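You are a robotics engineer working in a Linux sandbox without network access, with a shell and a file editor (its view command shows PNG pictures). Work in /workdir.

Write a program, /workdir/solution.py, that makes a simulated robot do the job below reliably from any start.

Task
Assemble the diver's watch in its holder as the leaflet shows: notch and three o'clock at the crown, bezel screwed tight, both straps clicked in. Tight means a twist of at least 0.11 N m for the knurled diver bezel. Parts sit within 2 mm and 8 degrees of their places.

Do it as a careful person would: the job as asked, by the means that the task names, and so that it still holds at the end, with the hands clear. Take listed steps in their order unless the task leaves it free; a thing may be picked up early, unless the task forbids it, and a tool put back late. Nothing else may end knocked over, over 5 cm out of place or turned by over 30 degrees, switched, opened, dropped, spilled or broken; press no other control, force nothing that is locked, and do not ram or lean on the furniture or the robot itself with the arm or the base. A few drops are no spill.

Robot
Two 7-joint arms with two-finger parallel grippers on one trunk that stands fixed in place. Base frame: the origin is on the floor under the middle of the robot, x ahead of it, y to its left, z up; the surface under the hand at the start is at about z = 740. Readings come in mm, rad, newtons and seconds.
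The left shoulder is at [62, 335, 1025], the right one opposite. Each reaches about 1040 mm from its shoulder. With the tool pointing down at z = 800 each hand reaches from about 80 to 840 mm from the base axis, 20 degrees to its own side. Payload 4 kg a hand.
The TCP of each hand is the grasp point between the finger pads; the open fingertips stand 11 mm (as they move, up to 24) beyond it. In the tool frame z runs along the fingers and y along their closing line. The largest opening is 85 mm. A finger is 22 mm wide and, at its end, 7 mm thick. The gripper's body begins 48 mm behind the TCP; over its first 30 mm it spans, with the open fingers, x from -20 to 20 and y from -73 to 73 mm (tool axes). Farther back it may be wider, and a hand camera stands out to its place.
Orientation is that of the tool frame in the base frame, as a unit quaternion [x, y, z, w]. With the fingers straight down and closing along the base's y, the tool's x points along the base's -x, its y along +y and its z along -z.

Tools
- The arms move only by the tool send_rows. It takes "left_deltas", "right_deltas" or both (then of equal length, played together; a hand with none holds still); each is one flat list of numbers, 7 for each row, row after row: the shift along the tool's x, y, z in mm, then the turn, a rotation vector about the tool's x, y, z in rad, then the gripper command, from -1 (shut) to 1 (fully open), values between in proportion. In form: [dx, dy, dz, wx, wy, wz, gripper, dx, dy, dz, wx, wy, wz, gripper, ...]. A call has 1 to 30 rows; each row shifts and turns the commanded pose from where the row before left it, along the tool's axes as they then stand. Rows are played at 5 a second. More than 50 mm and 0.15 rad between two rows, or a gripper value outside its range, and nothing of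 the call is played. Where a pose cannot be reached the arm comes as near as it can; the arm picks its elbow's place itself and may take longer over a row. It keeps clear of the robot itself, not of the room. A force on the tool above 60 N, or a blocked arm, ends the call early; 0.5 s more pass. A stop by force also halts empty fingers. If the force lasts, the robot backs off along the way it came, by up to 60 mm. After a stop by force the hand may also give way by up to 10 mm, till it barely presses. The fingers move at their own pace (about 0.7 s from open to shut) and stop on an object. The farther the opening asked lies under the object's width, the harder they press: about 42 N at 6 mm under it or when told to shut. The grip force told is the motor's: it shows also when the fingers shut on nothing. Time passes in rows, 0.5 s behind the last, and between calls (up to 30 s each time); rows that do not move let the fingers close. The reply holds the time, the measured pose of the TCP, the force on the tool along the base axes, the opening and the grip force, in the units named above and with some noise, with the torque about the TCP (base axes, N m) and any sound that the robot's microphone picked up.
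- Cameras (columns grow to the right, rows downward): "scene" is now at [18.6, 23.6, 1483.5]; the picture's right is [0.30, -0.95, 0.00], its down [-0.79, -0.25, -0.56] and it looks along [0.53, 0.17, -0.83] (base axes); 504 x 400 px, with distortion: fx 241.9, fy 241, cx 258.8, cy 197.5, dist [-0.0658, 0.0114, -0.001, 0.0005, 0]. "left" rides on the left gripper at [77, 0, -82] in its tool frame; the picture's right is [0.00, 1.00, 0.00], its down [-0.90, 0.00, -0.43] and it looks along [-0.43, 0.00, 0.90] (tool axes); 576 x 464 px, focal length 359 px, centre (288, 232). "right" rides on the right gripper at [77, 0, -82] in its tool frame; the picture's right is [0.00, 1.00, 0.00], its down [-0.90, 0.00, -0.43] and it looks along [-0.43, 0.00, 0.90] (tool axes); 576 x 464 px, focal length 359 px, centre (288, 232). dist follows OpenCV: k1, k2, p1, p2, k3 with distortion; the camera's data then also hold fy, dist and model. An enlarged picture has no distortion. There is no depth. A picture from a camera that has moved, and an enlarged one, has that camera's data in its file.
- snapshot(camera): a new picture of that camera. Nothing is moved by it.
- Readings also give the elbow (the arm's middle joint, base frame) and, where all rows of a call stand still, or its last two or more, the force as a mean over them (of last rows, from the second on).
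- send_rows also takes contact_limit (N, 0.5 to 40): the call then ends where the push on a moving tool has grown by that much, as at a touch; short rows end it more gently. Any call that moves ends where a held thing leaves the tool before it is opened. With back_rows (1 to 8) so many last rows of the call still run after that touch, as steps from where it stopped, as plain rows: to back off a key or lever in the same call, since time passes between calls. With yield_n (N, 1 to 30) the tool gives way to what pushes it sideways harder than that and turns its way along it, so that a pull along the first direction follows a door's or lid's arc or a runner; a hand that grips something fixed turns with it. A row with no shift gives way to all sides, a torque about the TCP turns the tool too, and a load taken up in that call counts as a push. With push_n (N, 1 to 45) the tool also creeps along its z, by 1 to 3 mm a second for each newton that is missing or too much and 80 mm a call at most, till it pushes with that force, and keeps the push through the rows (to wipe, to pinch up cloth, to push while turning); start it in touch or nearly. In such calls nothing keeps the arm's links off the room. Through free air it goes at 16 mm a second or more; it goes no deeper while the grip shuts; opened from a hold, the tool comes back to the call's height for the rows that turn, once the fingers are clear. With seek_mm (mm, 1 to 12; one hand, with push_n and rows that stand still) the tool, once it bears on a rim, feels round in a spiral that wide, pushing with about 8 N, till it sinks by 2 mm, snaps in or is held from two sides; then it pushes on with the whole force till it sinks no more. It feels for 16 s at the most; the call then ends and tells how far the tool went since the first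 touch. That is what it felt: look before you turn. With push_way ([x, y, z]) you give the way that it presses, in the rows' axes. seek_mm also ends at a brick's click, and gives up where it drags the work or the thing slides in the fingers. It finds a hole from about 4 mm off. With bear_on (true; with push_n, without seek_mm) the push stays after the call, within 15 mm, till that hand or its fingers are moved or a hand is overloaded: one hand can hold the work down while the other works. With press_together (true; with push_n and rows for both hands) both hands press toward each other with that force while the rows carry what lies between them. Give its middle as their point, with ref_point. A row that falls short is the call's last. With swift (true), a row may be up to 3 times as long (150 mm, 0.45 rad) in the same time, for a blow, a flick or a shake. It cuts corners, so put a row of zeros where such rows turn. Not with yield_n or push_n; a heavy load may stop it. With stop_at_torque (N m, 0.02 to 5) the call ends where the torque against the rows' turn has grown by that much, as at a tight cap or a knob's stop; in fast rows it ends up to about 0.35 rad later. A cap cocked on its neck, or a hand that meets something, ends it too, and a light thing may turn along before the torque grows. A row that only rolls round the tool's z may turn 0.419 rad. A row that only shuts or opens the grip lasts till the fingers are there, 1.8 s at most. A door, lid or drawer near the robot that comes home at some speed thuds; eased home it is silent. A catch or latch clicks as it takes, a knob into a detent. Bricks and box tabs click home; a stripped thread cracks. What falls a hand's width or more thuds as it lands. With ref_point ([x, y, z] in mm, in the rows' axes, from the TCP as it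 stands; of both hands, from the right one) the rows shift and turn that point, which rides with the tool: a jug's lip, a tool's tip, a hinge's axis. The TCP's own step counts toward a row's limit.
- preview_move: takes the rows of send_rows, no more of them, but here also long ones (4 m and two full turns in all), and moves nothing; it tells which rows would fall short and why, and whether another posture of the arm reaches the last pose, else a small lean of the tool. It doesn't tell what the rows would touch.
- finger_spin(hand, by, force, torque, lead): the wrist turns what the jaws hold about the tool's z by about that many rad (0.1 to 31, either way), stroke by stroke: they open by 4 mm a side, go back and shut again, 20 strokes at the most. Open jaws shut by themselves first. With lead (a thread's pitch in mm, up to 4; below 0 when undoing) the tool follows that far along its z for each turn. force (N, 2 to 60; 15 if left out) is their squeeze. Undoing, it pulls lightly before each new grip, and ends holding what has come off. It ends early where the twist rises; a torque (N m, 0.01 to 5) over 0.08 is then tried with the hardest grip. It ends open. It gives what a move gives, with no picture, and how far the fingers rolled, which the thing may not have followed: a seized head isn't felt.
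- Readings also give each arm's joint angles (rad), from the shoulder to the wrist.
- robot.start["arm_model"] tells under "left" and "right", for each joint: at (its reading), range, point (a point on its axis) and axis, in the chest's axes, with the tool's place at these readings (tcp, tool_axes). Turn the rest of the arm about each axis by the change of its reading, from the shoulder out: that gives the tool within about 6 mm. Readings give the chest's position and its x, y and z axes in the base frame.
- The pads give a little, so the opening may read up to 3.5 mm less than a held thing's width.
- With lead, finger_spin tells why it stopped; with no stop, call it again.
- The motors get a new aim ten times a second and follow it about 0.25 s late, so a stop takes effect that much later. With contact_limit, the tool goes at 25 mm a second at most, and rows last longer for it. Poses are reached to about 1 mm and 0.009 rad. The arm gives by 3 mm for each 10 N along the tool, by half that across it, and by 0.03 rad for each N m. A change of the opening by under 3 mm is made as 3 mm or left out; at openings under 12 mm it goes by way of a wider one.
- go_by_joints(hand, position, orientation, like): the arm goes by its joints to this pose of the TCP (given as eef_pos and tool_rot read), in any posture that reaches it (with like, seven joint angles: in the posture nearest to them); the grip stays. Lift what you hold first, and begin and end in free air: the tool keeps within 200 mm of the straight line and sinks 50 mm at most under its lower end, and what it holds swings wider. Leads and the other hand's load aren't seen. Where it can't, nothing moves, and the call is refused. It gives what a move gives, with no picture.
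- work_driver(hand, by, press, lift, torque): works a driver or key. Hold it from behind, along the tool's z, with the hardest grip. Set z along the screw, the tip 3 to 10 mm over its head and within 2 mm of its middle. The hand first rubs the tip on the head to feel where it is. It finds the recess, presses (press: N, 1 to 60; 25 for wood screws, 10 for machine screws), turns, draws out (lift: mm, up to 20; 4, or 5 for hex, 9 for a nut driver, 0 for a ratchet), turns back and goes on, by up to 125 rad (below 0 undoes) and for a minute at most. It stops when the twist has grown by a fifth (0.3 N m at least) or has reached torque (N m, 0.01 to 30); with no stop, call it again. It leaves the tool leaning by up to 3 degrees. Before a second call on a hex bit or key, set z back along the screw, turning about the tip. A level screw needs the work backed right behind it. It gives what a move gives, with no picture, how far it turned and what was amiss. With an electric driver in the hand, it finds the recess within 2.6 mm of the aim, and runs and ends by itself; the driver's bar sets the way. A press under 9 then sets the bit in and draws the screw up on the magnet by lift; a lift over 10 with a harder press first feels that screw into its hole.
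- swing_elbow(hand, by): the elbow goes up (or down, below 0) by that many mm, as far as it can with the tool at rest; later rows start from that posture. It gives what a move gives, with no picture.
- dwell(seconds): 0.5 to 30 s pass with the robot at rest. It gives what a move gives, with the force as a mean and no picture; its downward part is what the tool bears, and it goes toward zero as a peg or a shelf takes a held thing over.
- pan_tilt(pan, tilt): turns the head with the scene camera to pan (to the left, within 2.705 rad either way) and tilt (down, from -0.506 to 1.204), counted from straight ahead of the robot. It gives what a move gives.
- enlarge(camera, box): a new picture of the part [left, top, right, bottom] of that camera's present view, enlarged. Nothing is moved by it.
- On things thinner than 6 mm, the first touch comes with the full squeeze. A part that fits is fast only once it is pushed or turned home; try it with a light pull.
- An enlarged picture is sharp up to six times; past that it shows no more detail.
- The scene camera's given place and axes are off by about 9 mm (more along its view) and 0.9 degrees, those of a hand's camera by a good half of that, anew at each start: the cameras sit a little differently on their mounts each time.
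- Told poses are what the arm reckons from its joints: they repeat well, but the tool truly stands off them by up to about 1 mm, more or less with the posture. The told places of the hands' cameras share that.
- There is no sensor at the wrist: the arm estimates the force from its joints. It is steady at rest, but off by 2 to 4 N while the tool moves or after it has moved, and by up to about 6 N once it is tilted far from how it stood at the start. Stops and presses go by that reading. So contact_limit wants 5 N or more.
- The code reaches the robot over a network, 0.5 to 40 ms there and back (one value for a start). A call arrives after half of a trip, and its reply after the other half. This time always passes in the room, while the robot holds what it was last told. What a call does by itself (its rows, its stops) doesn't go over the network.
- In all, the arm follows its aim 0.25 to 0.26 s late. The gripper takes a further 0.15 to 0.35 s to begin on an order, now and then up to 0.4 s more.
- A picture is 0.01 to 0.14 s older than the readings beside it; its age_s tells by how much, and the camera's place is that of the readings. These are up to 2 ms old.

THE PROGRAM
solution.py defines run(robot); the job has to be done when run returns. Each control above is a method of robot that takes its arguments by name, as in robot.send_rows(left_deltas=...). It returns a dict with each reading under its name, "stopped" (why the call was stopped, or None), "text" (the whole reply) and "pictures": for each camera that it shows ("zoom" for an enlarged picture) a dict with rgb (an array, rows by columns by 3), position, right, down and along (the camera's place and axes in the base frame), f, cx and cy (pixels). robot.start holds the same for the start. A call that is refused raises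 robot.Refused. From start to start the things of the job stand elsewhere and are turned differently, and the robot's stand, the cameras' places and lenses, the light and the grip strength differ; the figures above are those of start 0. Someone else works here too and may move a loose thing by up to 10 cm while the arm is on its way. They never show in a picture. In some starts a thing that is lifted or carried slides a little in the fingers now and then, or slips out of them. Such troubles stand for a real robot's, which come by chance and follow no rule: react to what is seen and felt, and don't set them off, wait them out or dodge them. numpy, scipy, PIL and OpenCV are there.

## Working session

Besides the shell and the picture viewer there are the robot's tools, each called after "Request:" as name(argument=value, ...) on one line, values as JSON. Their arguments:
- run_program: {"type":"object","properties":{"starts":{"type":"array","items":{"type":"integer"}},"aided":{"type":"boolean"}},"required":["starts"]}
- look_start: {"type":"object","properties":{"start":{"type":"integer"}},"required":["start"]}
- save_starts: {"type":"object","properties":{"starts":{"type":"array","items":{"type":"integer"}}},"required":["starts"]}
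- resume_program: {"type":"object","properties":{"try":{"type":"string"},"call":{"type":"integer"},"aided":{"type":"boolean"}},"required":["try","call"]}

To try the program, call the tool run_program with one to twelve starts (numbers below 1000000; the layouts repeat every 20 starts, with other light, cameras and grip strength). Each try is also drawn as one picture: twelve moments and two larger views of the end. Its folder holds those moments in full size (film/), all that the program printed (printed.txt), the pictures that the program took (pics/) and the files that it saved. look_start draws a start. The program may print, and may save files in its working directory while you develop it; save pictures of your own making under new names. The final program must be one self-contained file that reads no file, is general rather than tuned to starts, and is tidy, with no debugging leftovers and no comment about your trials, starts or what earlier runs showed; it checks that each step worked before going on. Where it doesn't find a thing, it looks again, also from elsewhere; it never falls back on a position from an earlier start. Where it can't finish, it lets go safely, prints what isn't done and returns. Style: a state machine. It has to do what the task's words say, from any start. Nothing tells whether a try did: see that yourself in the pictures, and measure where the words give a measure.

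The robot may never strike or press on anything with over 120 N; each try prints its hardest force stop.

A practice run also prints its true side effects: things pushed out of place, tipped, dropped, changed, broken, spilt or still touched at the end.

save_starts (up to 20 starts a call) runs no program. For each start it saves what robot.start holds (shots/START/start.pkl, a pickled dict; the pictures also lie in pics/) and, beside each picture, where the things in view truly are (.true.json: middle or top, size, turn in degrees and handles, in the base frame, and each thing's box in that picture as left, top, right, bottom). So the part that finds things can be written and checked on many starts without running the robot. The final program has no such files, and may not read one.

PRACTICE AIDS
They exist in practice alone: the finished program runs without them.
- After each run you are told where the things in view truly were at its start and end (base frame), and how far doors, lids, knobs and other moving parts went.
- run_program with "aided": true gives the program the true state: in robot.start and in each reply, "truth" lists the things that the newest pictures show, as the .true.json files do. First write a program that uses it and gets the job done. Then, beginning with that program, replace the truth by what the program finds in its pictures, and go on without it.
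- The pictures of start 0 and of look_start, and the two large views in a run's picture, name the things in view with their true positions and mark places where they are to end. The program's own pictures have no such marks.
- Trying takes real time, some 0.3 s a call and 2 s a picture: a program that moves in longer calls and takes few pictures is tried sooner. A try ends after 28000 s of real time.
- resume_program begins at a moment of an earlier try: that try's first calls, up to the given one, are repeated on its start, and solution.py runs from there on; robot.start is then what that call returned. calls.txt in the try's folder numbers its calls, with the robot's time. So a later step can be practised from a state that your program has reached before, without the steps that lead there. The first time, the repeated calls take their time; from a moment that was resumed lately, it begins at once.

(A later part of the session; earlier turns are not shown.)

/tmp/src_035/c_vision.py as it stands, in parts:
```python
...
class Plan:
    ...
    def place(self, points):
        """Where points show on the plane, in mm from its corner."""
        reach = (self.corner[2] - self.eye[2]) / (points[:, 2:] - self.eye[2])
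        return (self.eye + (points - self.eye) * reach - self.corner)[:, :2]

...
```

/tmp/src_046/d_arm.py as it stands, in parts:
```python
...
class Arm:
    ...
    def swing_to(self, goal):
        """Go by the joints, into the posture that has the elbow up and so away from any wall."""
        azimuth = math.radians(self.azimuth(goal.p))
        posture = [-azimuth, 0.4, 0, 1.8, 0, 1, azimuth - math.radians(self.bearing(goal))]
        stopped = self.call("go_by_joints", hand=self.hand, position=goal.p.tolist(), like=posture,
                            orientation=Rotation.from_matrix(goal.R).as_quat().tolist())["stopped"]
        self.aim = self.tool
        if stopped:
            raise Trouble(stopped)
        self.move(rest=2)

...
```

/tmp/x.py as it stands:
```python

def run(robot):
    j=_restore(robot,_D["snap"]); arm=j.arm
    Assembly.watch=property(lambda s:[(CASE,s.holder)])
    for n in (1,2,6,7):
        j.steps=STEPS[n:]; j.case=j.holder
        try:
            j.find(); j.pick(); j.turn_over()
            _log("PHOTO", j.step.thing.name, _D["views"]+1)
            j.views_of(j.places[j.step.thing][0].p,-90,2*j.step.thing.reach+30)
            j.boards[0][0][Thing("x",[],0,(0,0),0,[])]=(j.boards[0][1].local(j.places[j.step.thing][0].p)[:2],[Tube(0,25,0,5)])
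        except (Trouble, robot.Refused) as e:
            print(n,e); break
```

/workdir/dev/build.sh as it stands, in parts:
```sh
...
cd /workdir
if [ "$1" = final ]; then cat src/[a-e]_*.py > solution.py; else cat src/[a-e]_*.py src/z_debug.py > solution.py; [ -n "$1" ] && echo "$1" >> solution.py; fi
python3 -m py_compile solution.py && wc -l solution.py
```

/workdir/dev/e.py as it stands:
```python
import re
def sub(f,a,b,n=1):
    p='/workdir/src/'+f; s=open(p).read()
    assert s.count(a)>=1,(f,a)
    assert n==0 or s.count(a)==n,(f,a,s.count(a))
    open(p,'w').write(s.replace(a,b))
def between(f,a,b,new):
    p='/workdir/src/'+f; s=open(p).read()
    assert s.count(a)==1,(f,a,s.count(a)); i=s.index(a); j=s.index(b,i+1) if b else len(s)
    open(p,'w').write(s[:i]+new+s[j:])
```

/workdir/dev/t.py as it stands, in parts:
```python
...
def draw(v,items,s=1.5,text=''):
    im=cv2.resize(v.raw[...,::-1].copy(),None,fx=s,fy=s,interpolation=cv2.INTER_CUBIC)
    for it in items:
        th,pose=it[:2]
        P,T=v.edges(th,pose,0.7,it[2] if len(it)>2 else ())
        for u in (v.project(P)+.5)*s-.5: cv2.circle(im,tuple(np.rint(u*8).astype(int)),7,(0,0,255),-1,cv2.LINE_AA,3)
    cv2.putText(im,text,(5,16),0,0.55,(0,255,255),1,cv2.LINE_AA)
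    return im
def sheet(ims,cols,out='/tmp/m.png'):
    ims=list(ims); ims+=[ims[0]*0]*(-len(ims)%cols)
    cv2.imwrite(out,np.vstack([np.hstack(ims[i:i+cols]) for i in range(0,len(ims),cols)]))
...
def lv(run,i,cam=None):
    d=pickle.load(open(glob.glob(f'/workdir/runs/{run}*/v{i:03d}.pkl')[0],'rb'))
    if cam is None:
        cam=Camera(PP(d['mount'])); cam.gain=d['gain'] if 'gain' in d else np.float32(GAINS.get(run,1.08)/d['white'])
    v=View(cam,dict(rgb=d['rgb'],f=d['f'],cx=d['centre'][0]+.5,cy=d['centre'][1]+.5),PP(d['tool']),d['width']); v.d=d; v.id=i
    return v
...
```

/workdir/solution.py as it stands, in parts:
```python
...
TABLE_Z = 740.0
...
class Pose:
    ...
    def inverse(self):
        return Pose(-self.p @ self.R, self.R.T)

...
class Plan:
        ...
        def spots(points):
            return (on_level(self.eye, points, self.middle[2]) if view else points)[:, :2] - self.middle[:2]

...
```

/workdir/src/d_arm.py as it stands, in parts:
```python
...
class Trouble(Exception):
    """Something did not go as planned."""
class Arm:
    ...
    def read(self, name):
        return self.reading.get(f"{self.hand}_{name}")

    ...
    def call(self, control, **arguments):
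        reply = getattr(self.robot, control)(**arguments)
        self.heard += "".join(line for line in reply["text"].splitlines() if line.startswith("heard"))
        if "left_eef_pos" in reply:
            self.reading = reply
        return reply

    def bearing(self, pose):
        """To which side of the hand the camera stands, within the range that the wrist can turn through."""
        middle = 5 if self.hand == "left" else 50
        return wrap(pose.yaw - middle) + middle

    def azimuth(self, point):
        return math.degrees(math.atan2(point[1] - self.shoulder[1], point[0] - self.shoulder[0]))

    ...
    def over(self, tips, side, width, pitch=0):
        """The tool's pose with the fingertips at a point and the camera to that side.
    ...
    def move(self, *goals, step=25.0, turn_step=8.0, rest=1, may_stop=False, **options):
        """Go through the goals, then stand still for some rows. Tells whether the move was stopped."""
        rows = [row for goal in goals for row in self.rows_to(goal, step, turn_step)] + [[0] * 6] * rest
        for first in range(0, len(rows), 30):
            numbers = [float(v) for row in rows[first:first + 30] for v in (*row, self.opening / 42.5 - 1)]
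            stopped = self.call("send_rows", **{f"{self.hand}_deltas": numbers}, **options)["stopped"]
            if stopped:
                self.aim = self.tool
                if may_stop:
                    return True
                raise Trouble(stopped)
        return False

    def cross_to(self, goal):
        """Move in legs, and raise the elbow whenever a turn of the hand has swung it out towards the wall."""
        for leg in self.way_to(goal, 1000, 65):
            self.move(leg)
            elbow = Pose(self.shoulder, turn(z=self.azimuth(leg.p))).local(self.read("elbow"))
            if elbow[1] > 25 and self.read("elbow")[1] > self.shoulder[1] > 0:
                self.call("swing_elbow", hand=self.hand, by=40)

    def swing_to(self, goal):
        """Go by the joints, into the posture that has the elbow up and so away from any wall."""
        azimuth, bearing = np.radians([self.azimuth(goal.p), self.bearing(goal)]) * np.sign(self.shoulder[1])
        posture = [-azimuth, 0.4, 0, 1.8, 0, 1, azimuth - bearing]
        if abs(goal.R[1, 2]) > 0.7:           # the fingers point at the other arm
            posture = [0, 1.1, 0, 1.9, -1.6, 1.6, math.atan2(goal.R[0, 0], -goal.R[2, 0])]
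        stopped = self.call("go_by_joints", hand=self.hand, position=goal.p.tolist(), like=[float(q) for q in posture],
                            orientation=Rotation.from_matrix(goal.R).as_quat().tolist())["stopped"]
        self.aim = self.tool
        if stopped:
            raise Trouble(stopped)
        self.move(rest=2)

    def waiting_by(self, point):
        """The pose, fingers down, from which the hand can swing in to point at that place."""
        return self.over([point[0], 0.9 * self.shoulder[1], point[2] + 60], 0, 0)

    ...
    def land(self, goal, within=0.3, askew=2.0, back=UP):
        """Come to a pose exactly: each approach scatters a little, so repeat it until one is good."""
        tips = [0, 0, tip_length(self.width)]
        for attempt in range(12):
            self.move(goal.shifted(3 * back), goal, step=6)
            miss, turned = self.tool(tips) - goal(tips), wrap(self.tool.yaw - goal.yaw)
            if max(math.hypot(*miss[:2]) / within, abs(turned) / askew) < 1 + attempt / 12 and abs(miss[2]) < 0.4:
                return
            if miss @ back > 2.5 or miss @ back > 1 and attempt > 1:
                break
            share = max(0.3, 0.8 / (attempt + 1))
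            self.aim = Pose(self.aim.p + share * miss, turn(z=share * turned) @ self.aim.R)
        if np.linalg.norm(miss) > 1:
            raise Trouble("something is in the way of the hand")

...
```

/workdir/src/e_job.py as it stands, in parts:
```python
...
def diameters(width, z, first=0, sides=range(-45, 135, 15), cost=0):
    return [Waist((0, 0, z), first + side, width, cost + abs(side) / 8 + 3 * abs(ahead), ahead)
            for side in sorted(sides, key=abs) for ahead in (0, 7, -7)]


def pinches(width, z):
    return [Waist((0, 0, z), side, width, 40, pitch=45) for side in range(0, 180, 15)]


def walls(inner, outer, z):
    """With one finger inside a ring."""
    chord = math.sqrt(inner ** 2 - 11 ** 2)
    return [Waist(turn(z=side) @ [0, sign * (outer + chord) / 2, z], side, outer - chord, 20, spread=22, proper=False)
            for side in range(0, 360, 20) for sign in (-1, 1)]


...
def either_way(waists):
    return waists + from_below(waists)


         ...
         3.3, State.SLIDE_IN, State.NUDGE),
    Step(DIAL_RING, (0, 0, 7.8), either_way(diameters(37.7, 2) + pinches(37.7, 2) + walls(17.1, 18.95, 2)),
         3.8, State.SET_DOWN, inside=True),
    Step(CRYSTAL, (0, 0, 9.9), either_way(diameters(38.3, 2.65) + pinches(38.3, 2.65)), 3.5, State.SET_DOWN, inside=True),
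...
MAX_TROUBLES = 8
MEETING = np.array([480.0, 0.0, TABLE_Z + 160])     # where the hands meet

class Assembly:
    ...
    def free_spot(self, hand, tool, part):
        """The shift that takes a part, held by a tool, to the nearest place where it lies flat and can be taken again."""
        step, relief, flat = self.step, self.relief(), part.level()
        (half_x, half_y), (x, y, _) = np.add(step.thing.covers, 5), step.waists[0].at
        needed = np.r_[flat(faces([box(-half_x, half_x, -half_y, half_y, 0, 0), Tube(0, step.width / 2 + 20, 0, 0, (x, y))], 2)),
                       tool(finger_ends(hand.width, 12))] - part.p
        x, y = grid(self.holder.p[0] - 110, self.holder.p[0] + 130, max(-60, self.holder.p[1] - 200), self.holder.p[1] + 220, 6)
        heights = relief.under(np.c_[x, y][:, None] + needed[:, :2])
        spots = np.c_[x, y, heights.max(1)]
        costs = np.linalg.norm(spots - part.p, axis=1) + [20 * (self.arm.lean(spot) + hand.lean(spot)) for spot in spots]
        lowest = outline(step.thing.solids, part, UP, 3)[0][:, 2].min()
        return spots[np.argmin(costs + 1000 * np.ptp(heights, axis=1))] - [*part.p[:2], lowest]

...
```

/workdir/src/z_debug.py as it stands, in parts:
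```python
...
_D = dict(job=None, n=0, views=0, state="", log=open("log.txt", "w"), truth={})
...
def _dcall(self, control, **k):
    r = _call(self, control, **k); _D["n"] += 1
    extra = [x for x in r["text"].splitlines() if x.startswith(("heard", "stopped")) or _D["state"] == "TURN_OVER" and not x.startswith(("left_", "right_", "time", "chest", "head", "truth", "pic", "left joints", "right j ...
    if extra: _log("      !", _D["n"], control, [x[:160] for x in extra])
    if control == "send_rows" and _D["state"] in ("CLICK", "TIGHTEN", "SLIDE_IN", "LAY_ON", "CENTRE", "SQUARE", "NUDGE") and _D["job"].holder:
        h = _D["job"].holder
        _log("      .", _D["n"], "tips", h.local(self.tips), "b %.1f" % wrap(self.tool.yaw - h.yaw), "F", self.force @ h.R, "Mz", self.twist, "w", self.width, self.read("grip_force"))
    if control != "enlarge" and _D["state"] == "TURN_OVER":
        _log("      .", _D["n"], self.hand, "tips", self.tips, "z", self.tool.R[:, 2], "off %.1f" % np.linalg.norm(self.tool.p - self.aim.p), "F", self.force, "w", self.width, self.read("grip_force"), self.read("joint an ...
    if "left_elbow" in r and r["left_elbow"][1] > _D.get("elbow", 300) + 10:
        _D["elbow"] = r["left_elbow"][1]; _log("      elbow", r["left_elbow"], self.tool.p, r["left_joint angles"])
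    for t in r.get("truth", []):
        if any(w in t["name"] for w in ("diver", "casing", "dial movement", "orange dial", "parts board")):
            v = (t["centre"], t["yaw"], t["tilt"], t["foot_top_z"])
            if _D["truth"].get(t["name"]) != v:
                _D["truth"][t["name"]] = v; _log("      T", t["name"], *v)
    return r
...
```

```bash
cd /workdir; awk '/^TURN_OVER bezel/{f=1} f' runs/052*/log.txt | grep " \. \|T knurled" | sed 's/  */ /g; s/\[[^]]*,[^]]*\] \[[^]]*,[^]]*\]$//' | sed -n 8,24p; cat > /tmp/a.py <<'E'
exec(open('/workdir/dev/t.py').read())
sheet([draw(lv('052_start0',i),[],1.0) for i in (1,3,4,5,7,8)],3)
E
python3 /tmp/a.py
```

```text
 T knurled diver bezel [479.0, 302.0, 965.0] 0.0 0 [961.0, 969.0]
 . 237 left tips [484.17 135.88 927.47] z [ 0.16 -0.7 -0.7 ] off 0.8 F [ 1.3 1.1 -1.2] w 46.3 20.4 
 T knurled diver bezel [483.0, 138.0, 928.0] -10.0 46 [903.0, 954.0]
 . 238 left tips [480.02 -21.05 901.01] z [ 0. -1. 0.01] off 0.9 F [ 3.1 1.5 -0.4] w 46.3 21.0 
 T knurled diver bezel [479.0, -19.0, 900.0] 0.0 90 [867.0, 933.0]
 . 239 right tips [ 474.22 -275.83 976.36] z [-0.17 0.7 -0.7 ] off 87.1 F [0.7 0.4 0. ] w 58.8 0.0 
 . 240 right tips [ 477.03 -184.29 948.03] z [ 0. 1. -0.] off 87.1 F [ 0.4 -1. -0.8] w 58.8 0.1 
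 . 241 right tips [ 476.43 -103.59 947.37] z [ 0. 1. -0.01] off 86.4 F [ 0.8 -2.1 -0.7] w 58.8 0.0 
 . 242 right tips [ 476.53 -103.79 947.47] z [ 0. 1. -0.01] off 86.6 F [ 0.85 -2.18 -0.67] w 58.8 0.0 
 . 243 right tips [ 476.93 -101.89 947.27] z [ 0. 1. -0.01] off 86.8 F [ 0.27 -1.94 -0.22] w 58.8 0.1 
 . 244 right tips [477.23 -99.69 947.27] z [ 0. 1. -0.01] off 86.9 F [ 0.44 -1.45 0.63] w 58.8 0.1 
 . 245 right tips [477.03 -97.39 947.47] z [ 0. 1. -0.01] off 87.0 F [ 1.02 -0.55 0.59] w 58.8 0.0 
 . 246 right tips [477.23 -95.19 947.37] z [ 0. 1. -0.01] off 87.1 F [ 0.65 -0.21 0.01] w 58.8 0.1 
 . 247 right tips [477.23 -92.59 947.37] z [ 0. 1. -0.01] off 86.8 F [ 1.09 0.31 -0.96] w 58.8 0.0 
 . 248 right tips [477.24 -89.54 947.35] z [ 0. 1. -0.01] off 86.9 F [ 1.12 0.35 -1. ] w 41.6 0.1 
 . 249 right tips [477.23 -92.59 947.37] z [ 0. 1. -0.01] off 86.8 F [ 1.12 0.35 -0.99] w 58.8 0.1 
 . 250 left tips [480.13 39.65 901.78] z [ 0. -1. 0.] off 1.3 F [ 4. -1.8 -0.2] w 46.3 19.9 
```

View /tmp/m.png

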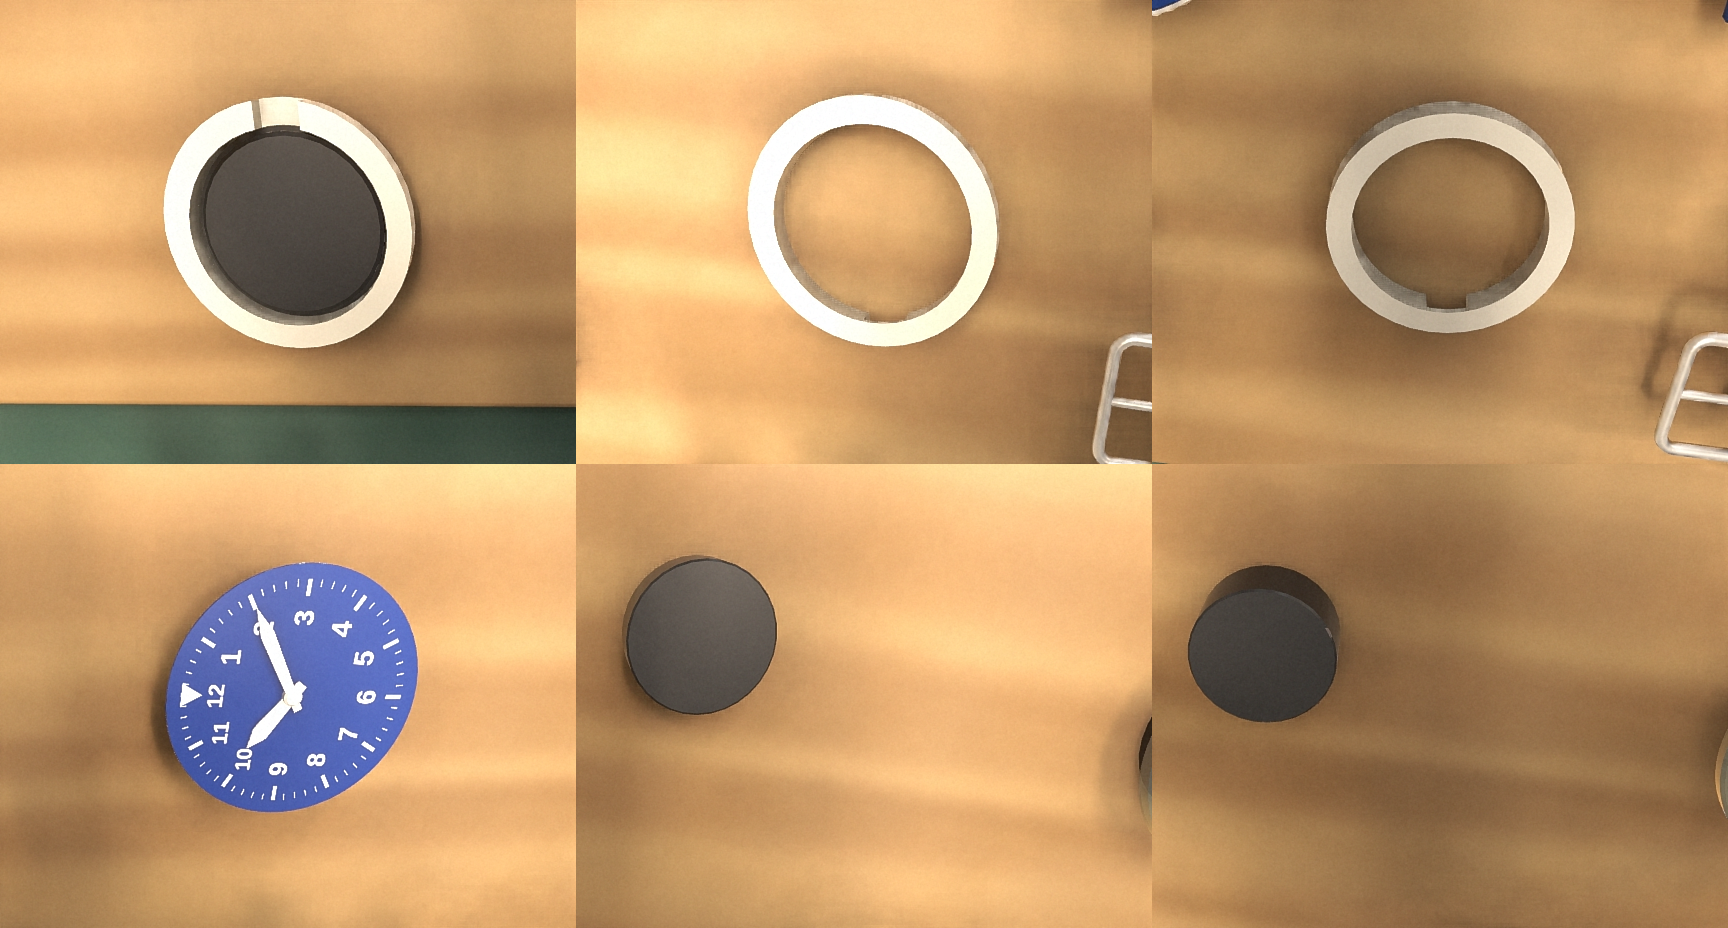

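```bash
cd /workdir; cat > /tmp/ed.py <<'E'
exec(open('/workdir/dev/e.py').read())
f='d_arm.py'
between(f,'''            stopped = self.call("send_rows"''','    def cross_to(','''            reply = self.call("send_rows", **{f"{self.hand}_deltas": numbers}, **options)
            if reply["stopped"]:
                self.aim = self.tool
                if may_stop:
                    return True
                raise Trouble(reply["stopped"])
            fell_short |= "out of reach" in reply["text"]
        if fell_short:
            miss, self.aim = self.aim.inverse() * self.tool, self.tool
            if np.linalg.norm(miss.p) > 4 or Rotation.from_matrix(miss.R).magnitude() > 0.05:
                raise Trouble("the place is out of reach")
        return False

''')
sub(f,"        for first in range(0, len(rows), 30):","        fell_short = False\n        for first in range(0, len(rows), 30):")
between(f,"        azimuth, bearing = np.radians(",'        stopped = self.call("go_by','''        azimuth = math.radians(self.azimuth(goal.p))
        posture = [-azimuth, 0.4, 0, 1.8, 0, 1, azimuth - math.radians(self.bearing(goal))]
''')
sub(f,"like=[float(q) for q in posture],","like=posture,")
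sub(f,'''        """The pose, fingers down, from which the hand can swing in to point at that place."""
        return self.over([point[0], 0.9 * self.shoulder[1], point[2] + 60], 0, 0)''','''        """A pose with the fingers down, out of the other hand's way, from which to turn and point at that place."""
        return self.over([point[0] - 80, self.shoulder[1], point[2] + 60], 0, 0)''')
f='e_job.py'
sub(f,"np.array([480.0, 0.0, TABLE_Z + 160])","np.array([480.0, -50.0, TABLE_Z + 160])")
sub(f,"max(-60, self.holder.p[1] - 200), self.holder.p[1] + 220, 6)","self.holder.p[1] - 260, self.holder.p[1] + 220, 6)")
f='z_debug.py'
sub(f,'''if x.startswith(("heard", "stopped")) or _D["state"] == "TURN_OVER" and not x.startswith(("left_", "right_", "time", "chest", "head", "truth", "pic", "left joints", "right joints"))]''','''if x.startswith(("heard", "stopped")) or "leant" in x or "out of reach" in x and control == "send_rows"]''')
E
python3 /tmp/ed.py; sed -i 's/for n in (1,2,6,7)/for n in (2,4,5,6,7,8)/' /tmp/x.py
dev/build.sh "$(python3 dev/res.py 038_start0 FIND 1)"; cat /tmp/x.py >> solution.py
```

```text
1835 solution.pycall 104
```

Request:
resume_program(try="038_start0", call=104, aided=true)

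```text
start 0: the program ran to its end; ended at 480 s after 174 calls; force stops 0; side effects: pw movement does not stay where it was left; picture: runs/053_start0/film.png
truly, at the start (base frame, mm): steel diver case middle [610.0, 238.0, 765.0], turned -101.0 degrees; notched casing ring middle [586.0, 318.0, 761.0], turned -101.0 degrees; blue dial movement middle [518.0, 255.0, 763.0], turned -101.0 degrees; stemmed diver crown middle [607.0, 64.0, 763.0], turned -99.0 degrees; orange dial ring middle [478.0, 338.0, 760.0], turned -101.0 degrees; knurled diver bezel middle [595.0, -12.0, 763.0], turned -99.0 degrees; short diver strap middle [470.0, 81.0, 762.0], turned -99.0 degrees; long diver strap middle [456.0, 10.0, 761.0], turned -99.0 degrees; case parts board middle [530.0, 290.0, 750.0], turned -101.0 degrees; strap parts board middle [507.0, 38.0, 752.0], turned -99.0 degrees; clock battery middle [407.0, -227.0, 761.0], turned -90.0 degrees; blue dial pan middle [570.0, -330.0, 760.0], turned -90.0 degrees; rubber shaft washer middle [407.0, -305.0, 760.0], turned -90.0 degrees; dial rest middle [570.0, -330.0, 746.0], turned -90.0 degrees; leaflet middle [833.0, 199.0, 873.0], turned -95.0 degrees; washer board middle [407.0, -315.0, 750.0], turned -90.0 degrees
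truly, at the end (base frame, mm): steel diver case middle [521.0, 155.0, 770.0], turned -91.0 degrees; notched casing ring middle [586.0, 318.0, 761.0], turned -101.0 degrees; blue dial movement middle [417.0, -65.0, 727.0], turned 88.0 degrees; stemmed diver crown middle [607.0, 64.0, 763.0], turned -99.0 degrees; orange dial ring middle [478.0, -103.0, 741.0], turned 90.0 degrees; thick diver crystal middle [544.0, -104.0, 742.0], turned 90.0 degrees; knurled diver bezel middle [595.0, -12.0, 763.0], turned -99.0 degrees; short diver strap middle [470.0, 81.0, 762.0], turned -99.0 degrees; long diver strap middle [456.0, 10.0, 761.0], turned -99.0 degrees; strap parts board middle [507.0, 38.0, 752.0], turned -99.0 degrees; blue dial pan middle [570.0, -330.0, 760.0], turned -90.0 degrees; dial rest middle [570.0, -330.0, 746.0], turned -90.0 degrees; clock battery middle [407.0, -227.0, 761.0], turned -90.0 degrees; knurled shaft nut middle [407.0, -415.0, 762.0], turned -90.0 degrees; brass shaft washer middle [407.0, -360.0, 760.0], turned -90.0 degrees; wooden clock case middle [579.0, -515.0, 751.0], turned -90.0 degrees
6 something is in the way of the hand
```

```bash
cd /workdir; grep "^TURN\|PHOTO\|TROUBLE\|elbow\| ! " runs/053*/log.txt | cut -c1-200 | sed 's/  */ /g'
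```

```text
 elbow [348.0, 369.8, 1329.1] [566.2 292.8 808.1] [-0.119, 0.768, -0.311, 1.593, 0.288, 0.833, 1.45]
TURN_OVER movement call 121 t 213 cpu 2 w 38.0/20.1 
PHOTO movement 3
 elbow [314.9, 403.1, 1351.0] [524.2 374.6 808.8] [-0.258, 0.688, -0.241, 1.749, 0.223, 0.737, 1.656]
TURN_OVER dial ring call 177 t 309 cpu 3 w 37.7/20.6 
PHOTO dial ring 7
TURN_OVER crystal call 227 t 395 cpu 4 w 38.5/20.2 
PHOTO crystal 11
 TROUBLE Trouble('something is in the way of the hand')
```

```bash
cd /workdir; grep "T blue dial mov" runs/053*/log.txt | sed 's/  */ /g' | tail -16 | cut -c22-; tail -12 runs/053*/log.txt | cut -c1-200 | sed 's/  */ /g'; cat > /tmp/a.py <<'E'
exec(open('/workdir/dev/t.py').read())
sheet([draw(lv('053_start0',i),[],1.0) for i in (3,5,7,4,9,11)],3)
E
python3 /tmp/a.py
```

```text
 [415.0, -71.0, 727.0] 88.0 180 [723.0, 730.0]
 [416.0, -71.0, 727.0] 88.0 180 [723.0, 731.0]
 [416.0, -70.0, 727.0] 88.0 180 [723.0, 730.0]
 [416.0, -69.0, 727.0] 88.0 180 [724.0, 731.0]
 [416.0, -68.0, 727.0] 88.0 180 [723.0, 731.0]
 [416.0, -67.0, 727.0] 88.0 180 [724.0, 731.0]
 [417.0, -67.0, 727.0] 88.0 180 [724.0, 731.0]
 [417.0, -67.0, 727.0] 88.0 180 [723.0, 730.0]
 [417.0, -66.0, 727.0] 88.0 180 [723.0, 731.0]
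 [417.0, -66.0, 727.0] 88.0 180 [723.0, 730.0]
 [417.0, -66.0, 727.0] 88.0 180 [723.0, 731.0]
 [417.0, -65.0, 727.0] 88.0 180 [723.0, 730.0]
 [417.0, -65.0, 727.0] 88.0 180 [724.0, 731.0]
 [417.0, -65.0, 727.0] 88.0 180 [723.0, 730.0]
 [417.0, -65.0, 727.0] 88.0 180 [724.0, 731.0]
 [417.0, -65.0, 727.0] 88.0 180 [723.0, 731.0]
 fit bezel [13, 14] [167.59 73.84 -5.13] yaw -9.6 tilt 0.2 met 0.62 moved [-0.01 -0.03 -0.13] [0.23 0.01 0. ]
 fit bezel [13, 14] [167.61 73.81 -5.07] yaw -9.6 tilt 0.0 met 0.62 moved [ 0.02 -0.02 -0. ] [ 0. -0. 0.]
PICK bezel call 272 t 471 cpu 6 w 84.8/0.0 
 grip of 72 part [594.15 -12.56 759.01] yaw -99.5 tilt 0.0 cost 0 side -100 tips [0. 0. 1.5] w 46.5 pitch 0.0 grounded False proper True
 T blue dial movement [417.0, -66.0, 727.0] 88.0 180 [723.0, 731.0]
 T blue dial movement [417.0, -65.0, 727.0] 88.0 180 [723.0, 730.0]
 T blue dial movement [417.0, -65.0, 727.0] 88.0 180 [724.0, 731.0]
 T blue dial movement [417.0, -65.0, 727.0] 88.0 180 [723.0, 730.0]
 T blue dial movement [417.0, -65.0, 727.0] 88.0 180 [724.0, 731.0]
 T blue dial movement [417.0, -65.0, 727.0] 88.0 180 [723.0, 731.0]
 land 3 [0.2 0.16 1.07] yaw 0.20 F [-0.2 -0.5 0.7]
 TROUBLE Trouble('something is in the way of the hand')
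```

View /tmp/m.png

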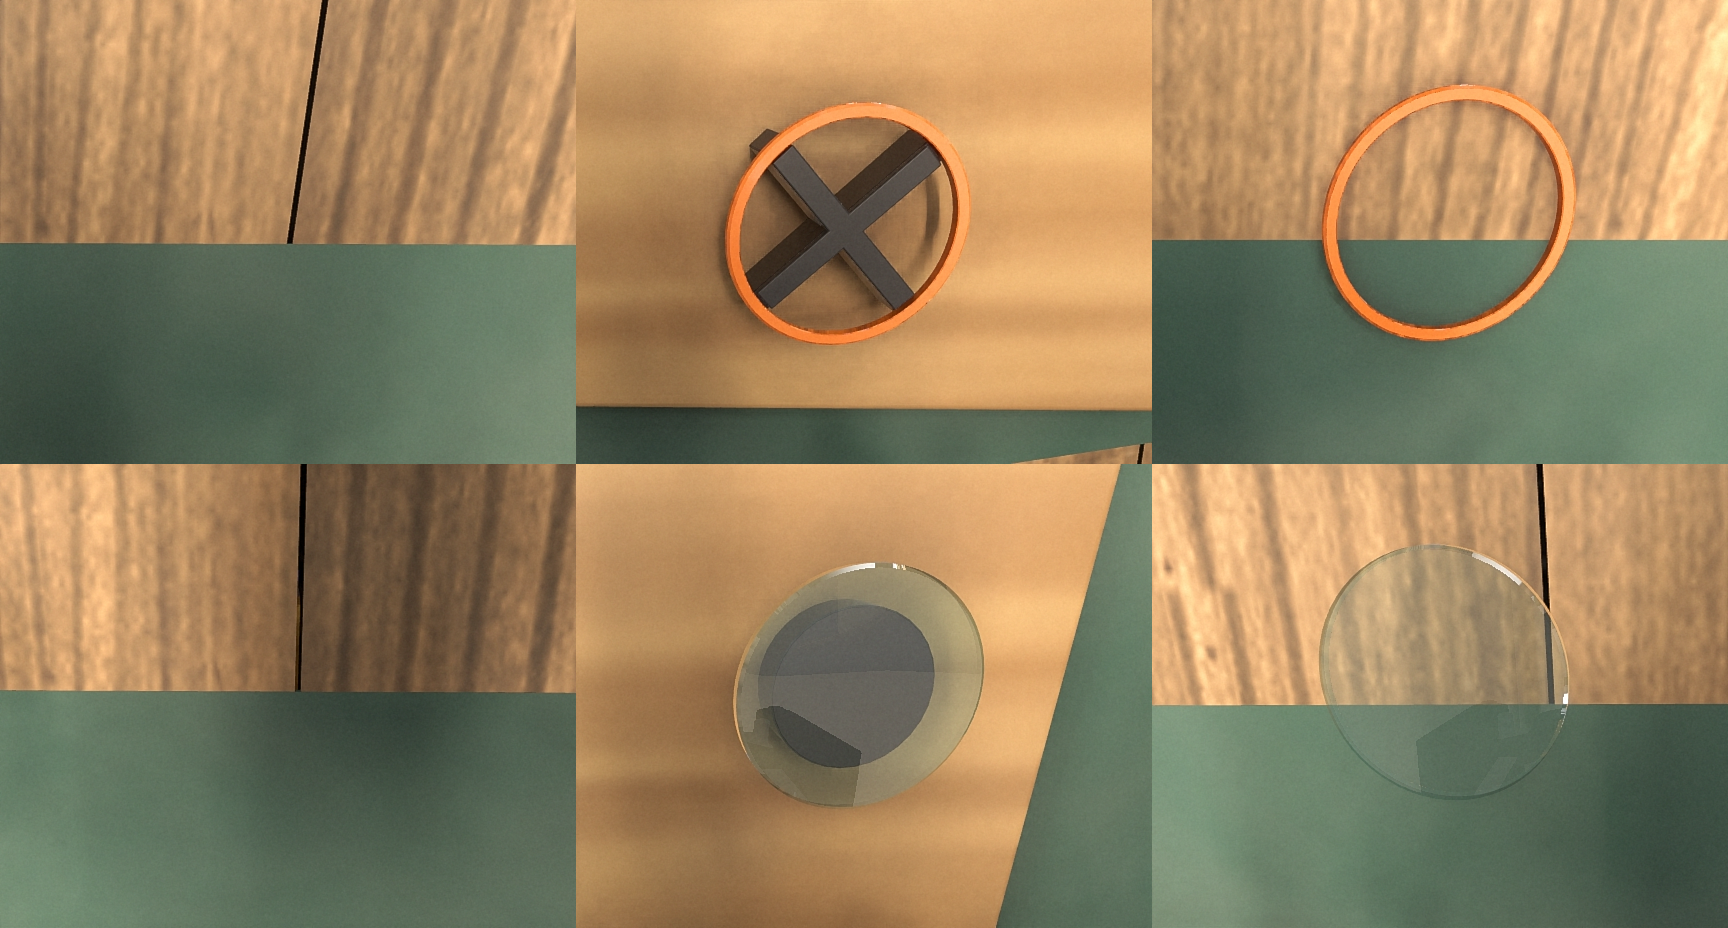

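```bash
cd /workdir; awk '/^TURN_OVER movement/{f=1} /^FIND dial/{exit} f' runs/053*/log.txt | grep " \. \|T blue dial mov" | sed 's/  */ /g; s/\[[^]]*,[^]]*\] \[[^]]*,[^]]*\]$//' | awk '/right tips/&&$6<800{f=1} f' | tail -32 | head -26 | cut -c1-120; grep "land" runs/046*/log.txt | awk '{print $3}' | sort -n | uniq -c | tr '\n' ' '; grep -h " land" runs/04[16]*/log.txt | sed 's/[][]/ /g' | awk '{z=$5; if(z>0.6||z<-0.6) print}' | head
```

```text
 . 145 right tips [ 479.21 -129.74 898.13] z [0. 1. 0.] off 1.1 F [ 1.8 1.3 -1. ] w 29.9 24.5 
 T blue dial movement [479.0, -131.0, 898.0] 0.0 90 [871.0, 926.0]
 . 146 right tips [ 436.28 -227.47 924.18] z [-0.16 0.7 -0.7 ] off 1.1 F [ 1. 0.3 -0.5] w 29.9 25.0 
 T blue dial movement [436.0, -228.0, 925.0] 61.0 134 [904.0, 947.0]
 . 147 right tips [ 399.6 -334.55 960.04] z [ 0. -0. -1.] off 0.7 F [-0.2 0.2 -1.2] w 29.9 25.3 
 T blue dial movement [399.0, -335.0, 961.0] 90.0 180 [958.0, 965.0]
 . 148 right tips [ 412.4 -101.8 792.54] z [ 0. 0. -1.] off 1.8 F [-0.2 -0.7 0.2] w 29.9 24.7 
 T blue dial movement [412.0, -102.0, 794.0] 90.0 180 [790.0, 797.0]
 . 149 right tips [ 412.8 -102.7 747.54] z [ 0. -0. -1.] off 1.8 F [0.6 0.6 0.4] w 29.9 24.6 
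 T blue dial movement [412.0, -103.0, 749.0] 90.0 180 [745.0, 752.0]
 . 150 right tips [ 412.9 -102.6 747.74] z [ 0. -0. -1.] off 1.6 F [0.38 0.54 0.32] w 29.9 24.7 
 . 151 right tips [ 413.1 -102.7 745.24] z [ 0. -0. -1.] off 1.8 F [0.08 0.31 0.28] w 29.9 25.0 
 T blue dial movement [412.0, -103.0, 746.0] 90.0 180 [743.0, 750.0]
 . 152 right tips [ 412.8 -102.8 743.14] z [ 0. -0. -1.] off 1.7 F [-0.35 0.27 -0.42] w 29.9 24.5 
 T blue dial movement [412.0, -103.0, 744.0] 90.0 180 [741.0, 748.0]
 . 153 right tips [ 413.1 -102.5 742.54] z [ 0. -0. -1.] off 0.5 F [-1.39 -0.45 3.66] w 29.9 24.8 
 T blue dial movement [413.0, -103.0, 744.0] 90.0 180 [740.0, 747.0]
 . 154 right tips [ 413.1 -102.4 742.54] z [ 0. -0. -1.] off 0.1 F [-1.4 -0.5 4. ] w 29.9 24.5 
 . 155 right tips [ 413.1 -102.5 743.46] z [ 0. -0. -1.] off 0.0 F [-0.35 0.06 -0.32] w 38.7 0.1 
 T blue dial movement [413.0, -101.0, 739.0] 90.0 180 [736.0, 743.0]
 . 156 right tips [ 413.1 -102.5 744.76] z [ 0. -0. -1.] off 0.0 F [-0.38 0.05 -0.36] w 47.6 0.1 
 T blue dial movement [412.0, -101.0, 727.0] 90.0 180 [723.0, 730.0]
 . 157 right tips [ 412.5 -102.3 998.56] z [ 0. -0. -1.] off 1.6 F [-1.1 -0.6 -1.4] w 47.6 0.0 
 T blue dial movement [412.0, -99.0, 727.0] 90.0 180 [723.0, 731.0]
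 . 158 right tips [ 412.4 -386.1 998.66] z [ 0. -0. -1.] off 1.8 F [ 0.7 1.5 -1.4] w 47.6 0.1 
 T blue dial movement [412.0, -99.0, 727.0] 90.0 180 [723.0, 730.0]
     34 1      45 2      40 3      18 4      15 5      12 6      12 7       2 8       2 9       1 10       1 11     land 1   1.18 -0.2   3.55  F  -2.9  1.3  8.7 
    land 1  1.17 0.47 3.57  F  -2.6 -0.1  5.9 
    land 1   1.21 -0.41  3.69  F  -1.4  0.2  6.2 
    land 1   1.14 -0.36  3.99  F  -2.5 -0.5  5.9 
    land 1   1.42 -0.16  4.91  F  -2.8 -0.6  6.5 
    land 1  1.49 0.15 4.66  F  -3.2  1.   6.8 
    land 1  1.64 0.12 4.81  F  -2.2 -0.1  5.8 
    land 1  1.72 0.18 4.6   F  -3.6  1.1  8.  
    land 1  1.75 0.17 4.5   F  -2.1  0.8  9.  
    land 1   0.77 -0.16  3.89  yaw 0.11 F  0.1 3.1 6.3 
```

```bash
cd /workdir; cat > /tmp/ed.py <<'E'
exec(open('/workdir/dev/e.py').read())
f='d_arm.py'
sub(f,'''        for attempt in range(12):
''','''        short = 0
        for attempt in range(12):
''')
sub(f,'''            if miss @ back > 2.5 or miss @ back > 1 and attempt > 1:
''','''            short = short + 1 if miss @ back > 1 else 0
            if miss @ back > 2.5 or short > 2:
''')
f='e_job.py'
sub(f,"either_way(diameters(37.7, 2) + pinches(37.7, 2) + walls(17.1, 18.95, 2)),\n         3.8,","diameters(37.7, 2) + pinches(37.7, 2) + walls(17.1, 18.95, 2),\n         3.8,") if False else None
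sub(f,"        return spots[np.argmin(costs + 1000 * np.ptp(heights, axis=1))]","        costs += 1000 * np.ptp(heights, axis=1) + 300 * (spots[:, 2] == TABLE_Z)\n        return spots[costs.argmin()]")
E
python3 /tmp/ed.py; sed -i 's/for n in (2,4,5,6,7,8)/for n in (2,6,7,8)/' /tmp/x.py
dev/build.sh "$(python3 dev/res.py 038_start0 FIND 1)"; cat /tmp/x.py >> solution.py
```

```text
1838 solution.pycall 104
```

Request:
resume_program(try="038_start0", call=104, aided=true)

```text
start 0: the program ran to its end; ended at 549 s after 207 calls; force stops 0; side effects: none; picture: runs/054_start0/film.png
truly, at the start (base frame, mm): steel diver case middle [610.0, 238.0, 765.0], turned -101.0 degrees; notched casing ring middle [586.0, 318.0, 761.0], turned -101.0 degrees; blue dial movement middle [518.0, 255.0, 763.0], turned -101.0 degrees; stemmed diver crown middle [607.0, 64.0, 763.0], turned -99.0 degrees; orange dial ring middle [478.0, 338.0, 760.0], turned -101.0 degrees; knurled diver bezel middle [595.0, -12.0, 763.0], turned -99.0 degrees; short diver strap middle [470.0, 81.0, 762.0], turned -99.0 degrees; long diver strap middle [456.0, 10.0, 761.0], turned -99.0 degrees; case parts board middle [530.0, 290.0, 750.0], turned -101.0 degrees; strap parts board middle [507.0, 38.0, 752.0], turned -99.0 degrees; clock battery middle [407.0, -227.0, 761.0], turned -90.0 degrees; blue dial pan middle [570.0, -330.0, 760.0], turned -90.0 degrees; rubber shaft washer middle [407.0, -305.0, 760.0], turned -90.0 degrees; dial rest middle [570.0, -330.0, 746.0], turned -90.0 degrees; leaflet middle [833.0, 199.0, 873.0], turned -95.0 degrees; washer board middle [407.0, -315.0, 750.0], turned -90.0 degrees
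truly, at the end (base frame, mm):
```

```bash
cd /workdir; grep "^TURN\|PHOTO\|TROUBLE\|elbow\| ! " runs/054*/log.txt | cut -c1-200 | sed 's/  */ /g'
```

```text
 elbow [348.0, 369.8, 1329.1] [566.2 292.7 808.5] [-0.12, 0.766, -0.312, 1.593, 0.288, 0.831, 1.45]
TURN_OVER movement call 115 t 206 cpu 2 w 38.0/20.3 
PHOTO movement 3
TURN_OVER bezel call 171 t 301 cpu 3 w 46.3/19.7 
PHOTO bezel 7
TURN_OVER short strap call 223 t 390 cpu 5 w 18.5/6.0 
 ! 238 send_rows ['stopped in row 1 (left hand): the held thing left the tool; the commanded pose is now the measured one']
PHOTO short strap 11
TURN_OVER long strap call 273 t 477 cpu 7 w 23.7/25.0 
PHOTO long strap 15
```

```bash
cd /workdir; awk '/^TURN_OVER short/{f=1} /^FIND long/{exit} f' runs/054*/log.txt | grep " \. \|T short" | sed 's/  */ /g; s/\[[^]]*,[^]]*\] \[[^]]*,[^]]*\]$//; s/ z \[[^]]*\] off [0-9.]*//' | sed -n 9,34p | cut -c1-120; cat > /tmp/a.py <<'E'
exec(open('/workdir/dev/t.py').read())
sheet([draw(lv('054_start0',i),[],1.0) for i in (3,7,11,15,4,8,9,13)],4)
E
python3 /tmp/a.py
```

```text
 . 232 right tips [508.28 -76.83 924.68] F [ 1.24 -1.28 -0.85] w 34.1 0.1 
 . 233 right tips [508.28 -74.53 924.58] F [ 0.86 -0.66 -0.61] w 34.1 0.0 
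 . 234 right tips [507.78 -72.07 924.68] F [ 1.18 -0.73 -0.92] w 33.5 0.0 
 . 235 right tips [508.28 -69.97 924.68] F [ 1.06 -1.04 -1.49] w 33.5 0.2 
 . 236 right tips [507.98 -67.47 924.68] F [ 1.44 -0.37 -1.37] w 33.5 0.1 
 . 237 right tips [508.38 -65.17 924.68] F [ 1.19 -1.7 -1.61] w 33.5 0.0 
 . 238 right tips [508.02 -64.01 924.72] F [ 0.96 -1.78 -0.81] w 16.1 11.6 
 . 239 right tips [507.92 -64.01 924.82] F [ 1.21 -1.54 -0.23] w 16.1 11.8 
 . 240 left tips [480.6 -72.89 898.62] F [2.55 0.22 1.12] w 30.7 0.1 
 . 241 left tips [480.39 -12.79 896.86] F [ 2.3 -0.3 0.2] w 30.7 0.0 
 . 242 left tips [442.3 156.4 922.79] F [ 2.6 -1.2 -1. ] w 30.7 0.0 
 . 243 left tips [397.9 334.76 958.81] F [ 1. -0.5 -0.5] w 30.7 0.0 
 . 244 right tips [ 508.25 -124.51 925.63] F [ 1.3 2.3 -0.7] w 16.1 12.5 
 . 245 right tips [ 457.69 -224.83 938.29] F [ 0.4 0.9 -1.3] w 16.1 12.3 
 . 246 right tips [ 399.55 -334.7 959.91] F [1. 0.2 0.1] w 16.1 11.8 
 . 247 right tips [466.35 54.2 800.11] F [ 0.2 -0.1 -0.5] w 16.1 13.0 
 . 248 right tips [466.9 53.85 754.91] F [ 0.4 -0.9 1.7] w 16.1 12.4 
 . 249 right tips [466.95 53.75 754.71] F [ 0.31 -0.86 1.94] w 16.1 12.5 
 . 250 right tips [466.95 54.05 753.11] F [ 0.76 -1.31 1.75] w 16.1 12.7 
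 . 251 right tips [466.95 54.1 753.11] F [-0.73 -2.95 6.46] w 16.1 11.9 
 . 252 right tips [466.85 54.05 753.21] F [ 0.6 -1.6 1.6] w 16.1 12.0 
 . 253 right tips [466.95 53.5 753.59] F [ 0.68 -2.07 1.47] w 25.2 0.0 
 . 254 right tips [466.6 52.75 753.65] F [ 0.46 -2.94 -0.31] w 34.3 0.1 
 . 255 right tips [ 466.65 53.9 1000.65] F [-0.1 -0.2 -1. ] w 34.3 0.2 
 . 256 right tips [ 466.05 -386.25 999.25] F [-0.9 0.8 1.4] w 34.3 0.1 
 . 257 left tips [445.29 216.15 883.48] F [ 0.1 -0.3 0.4] w 85.3 0.1 
```

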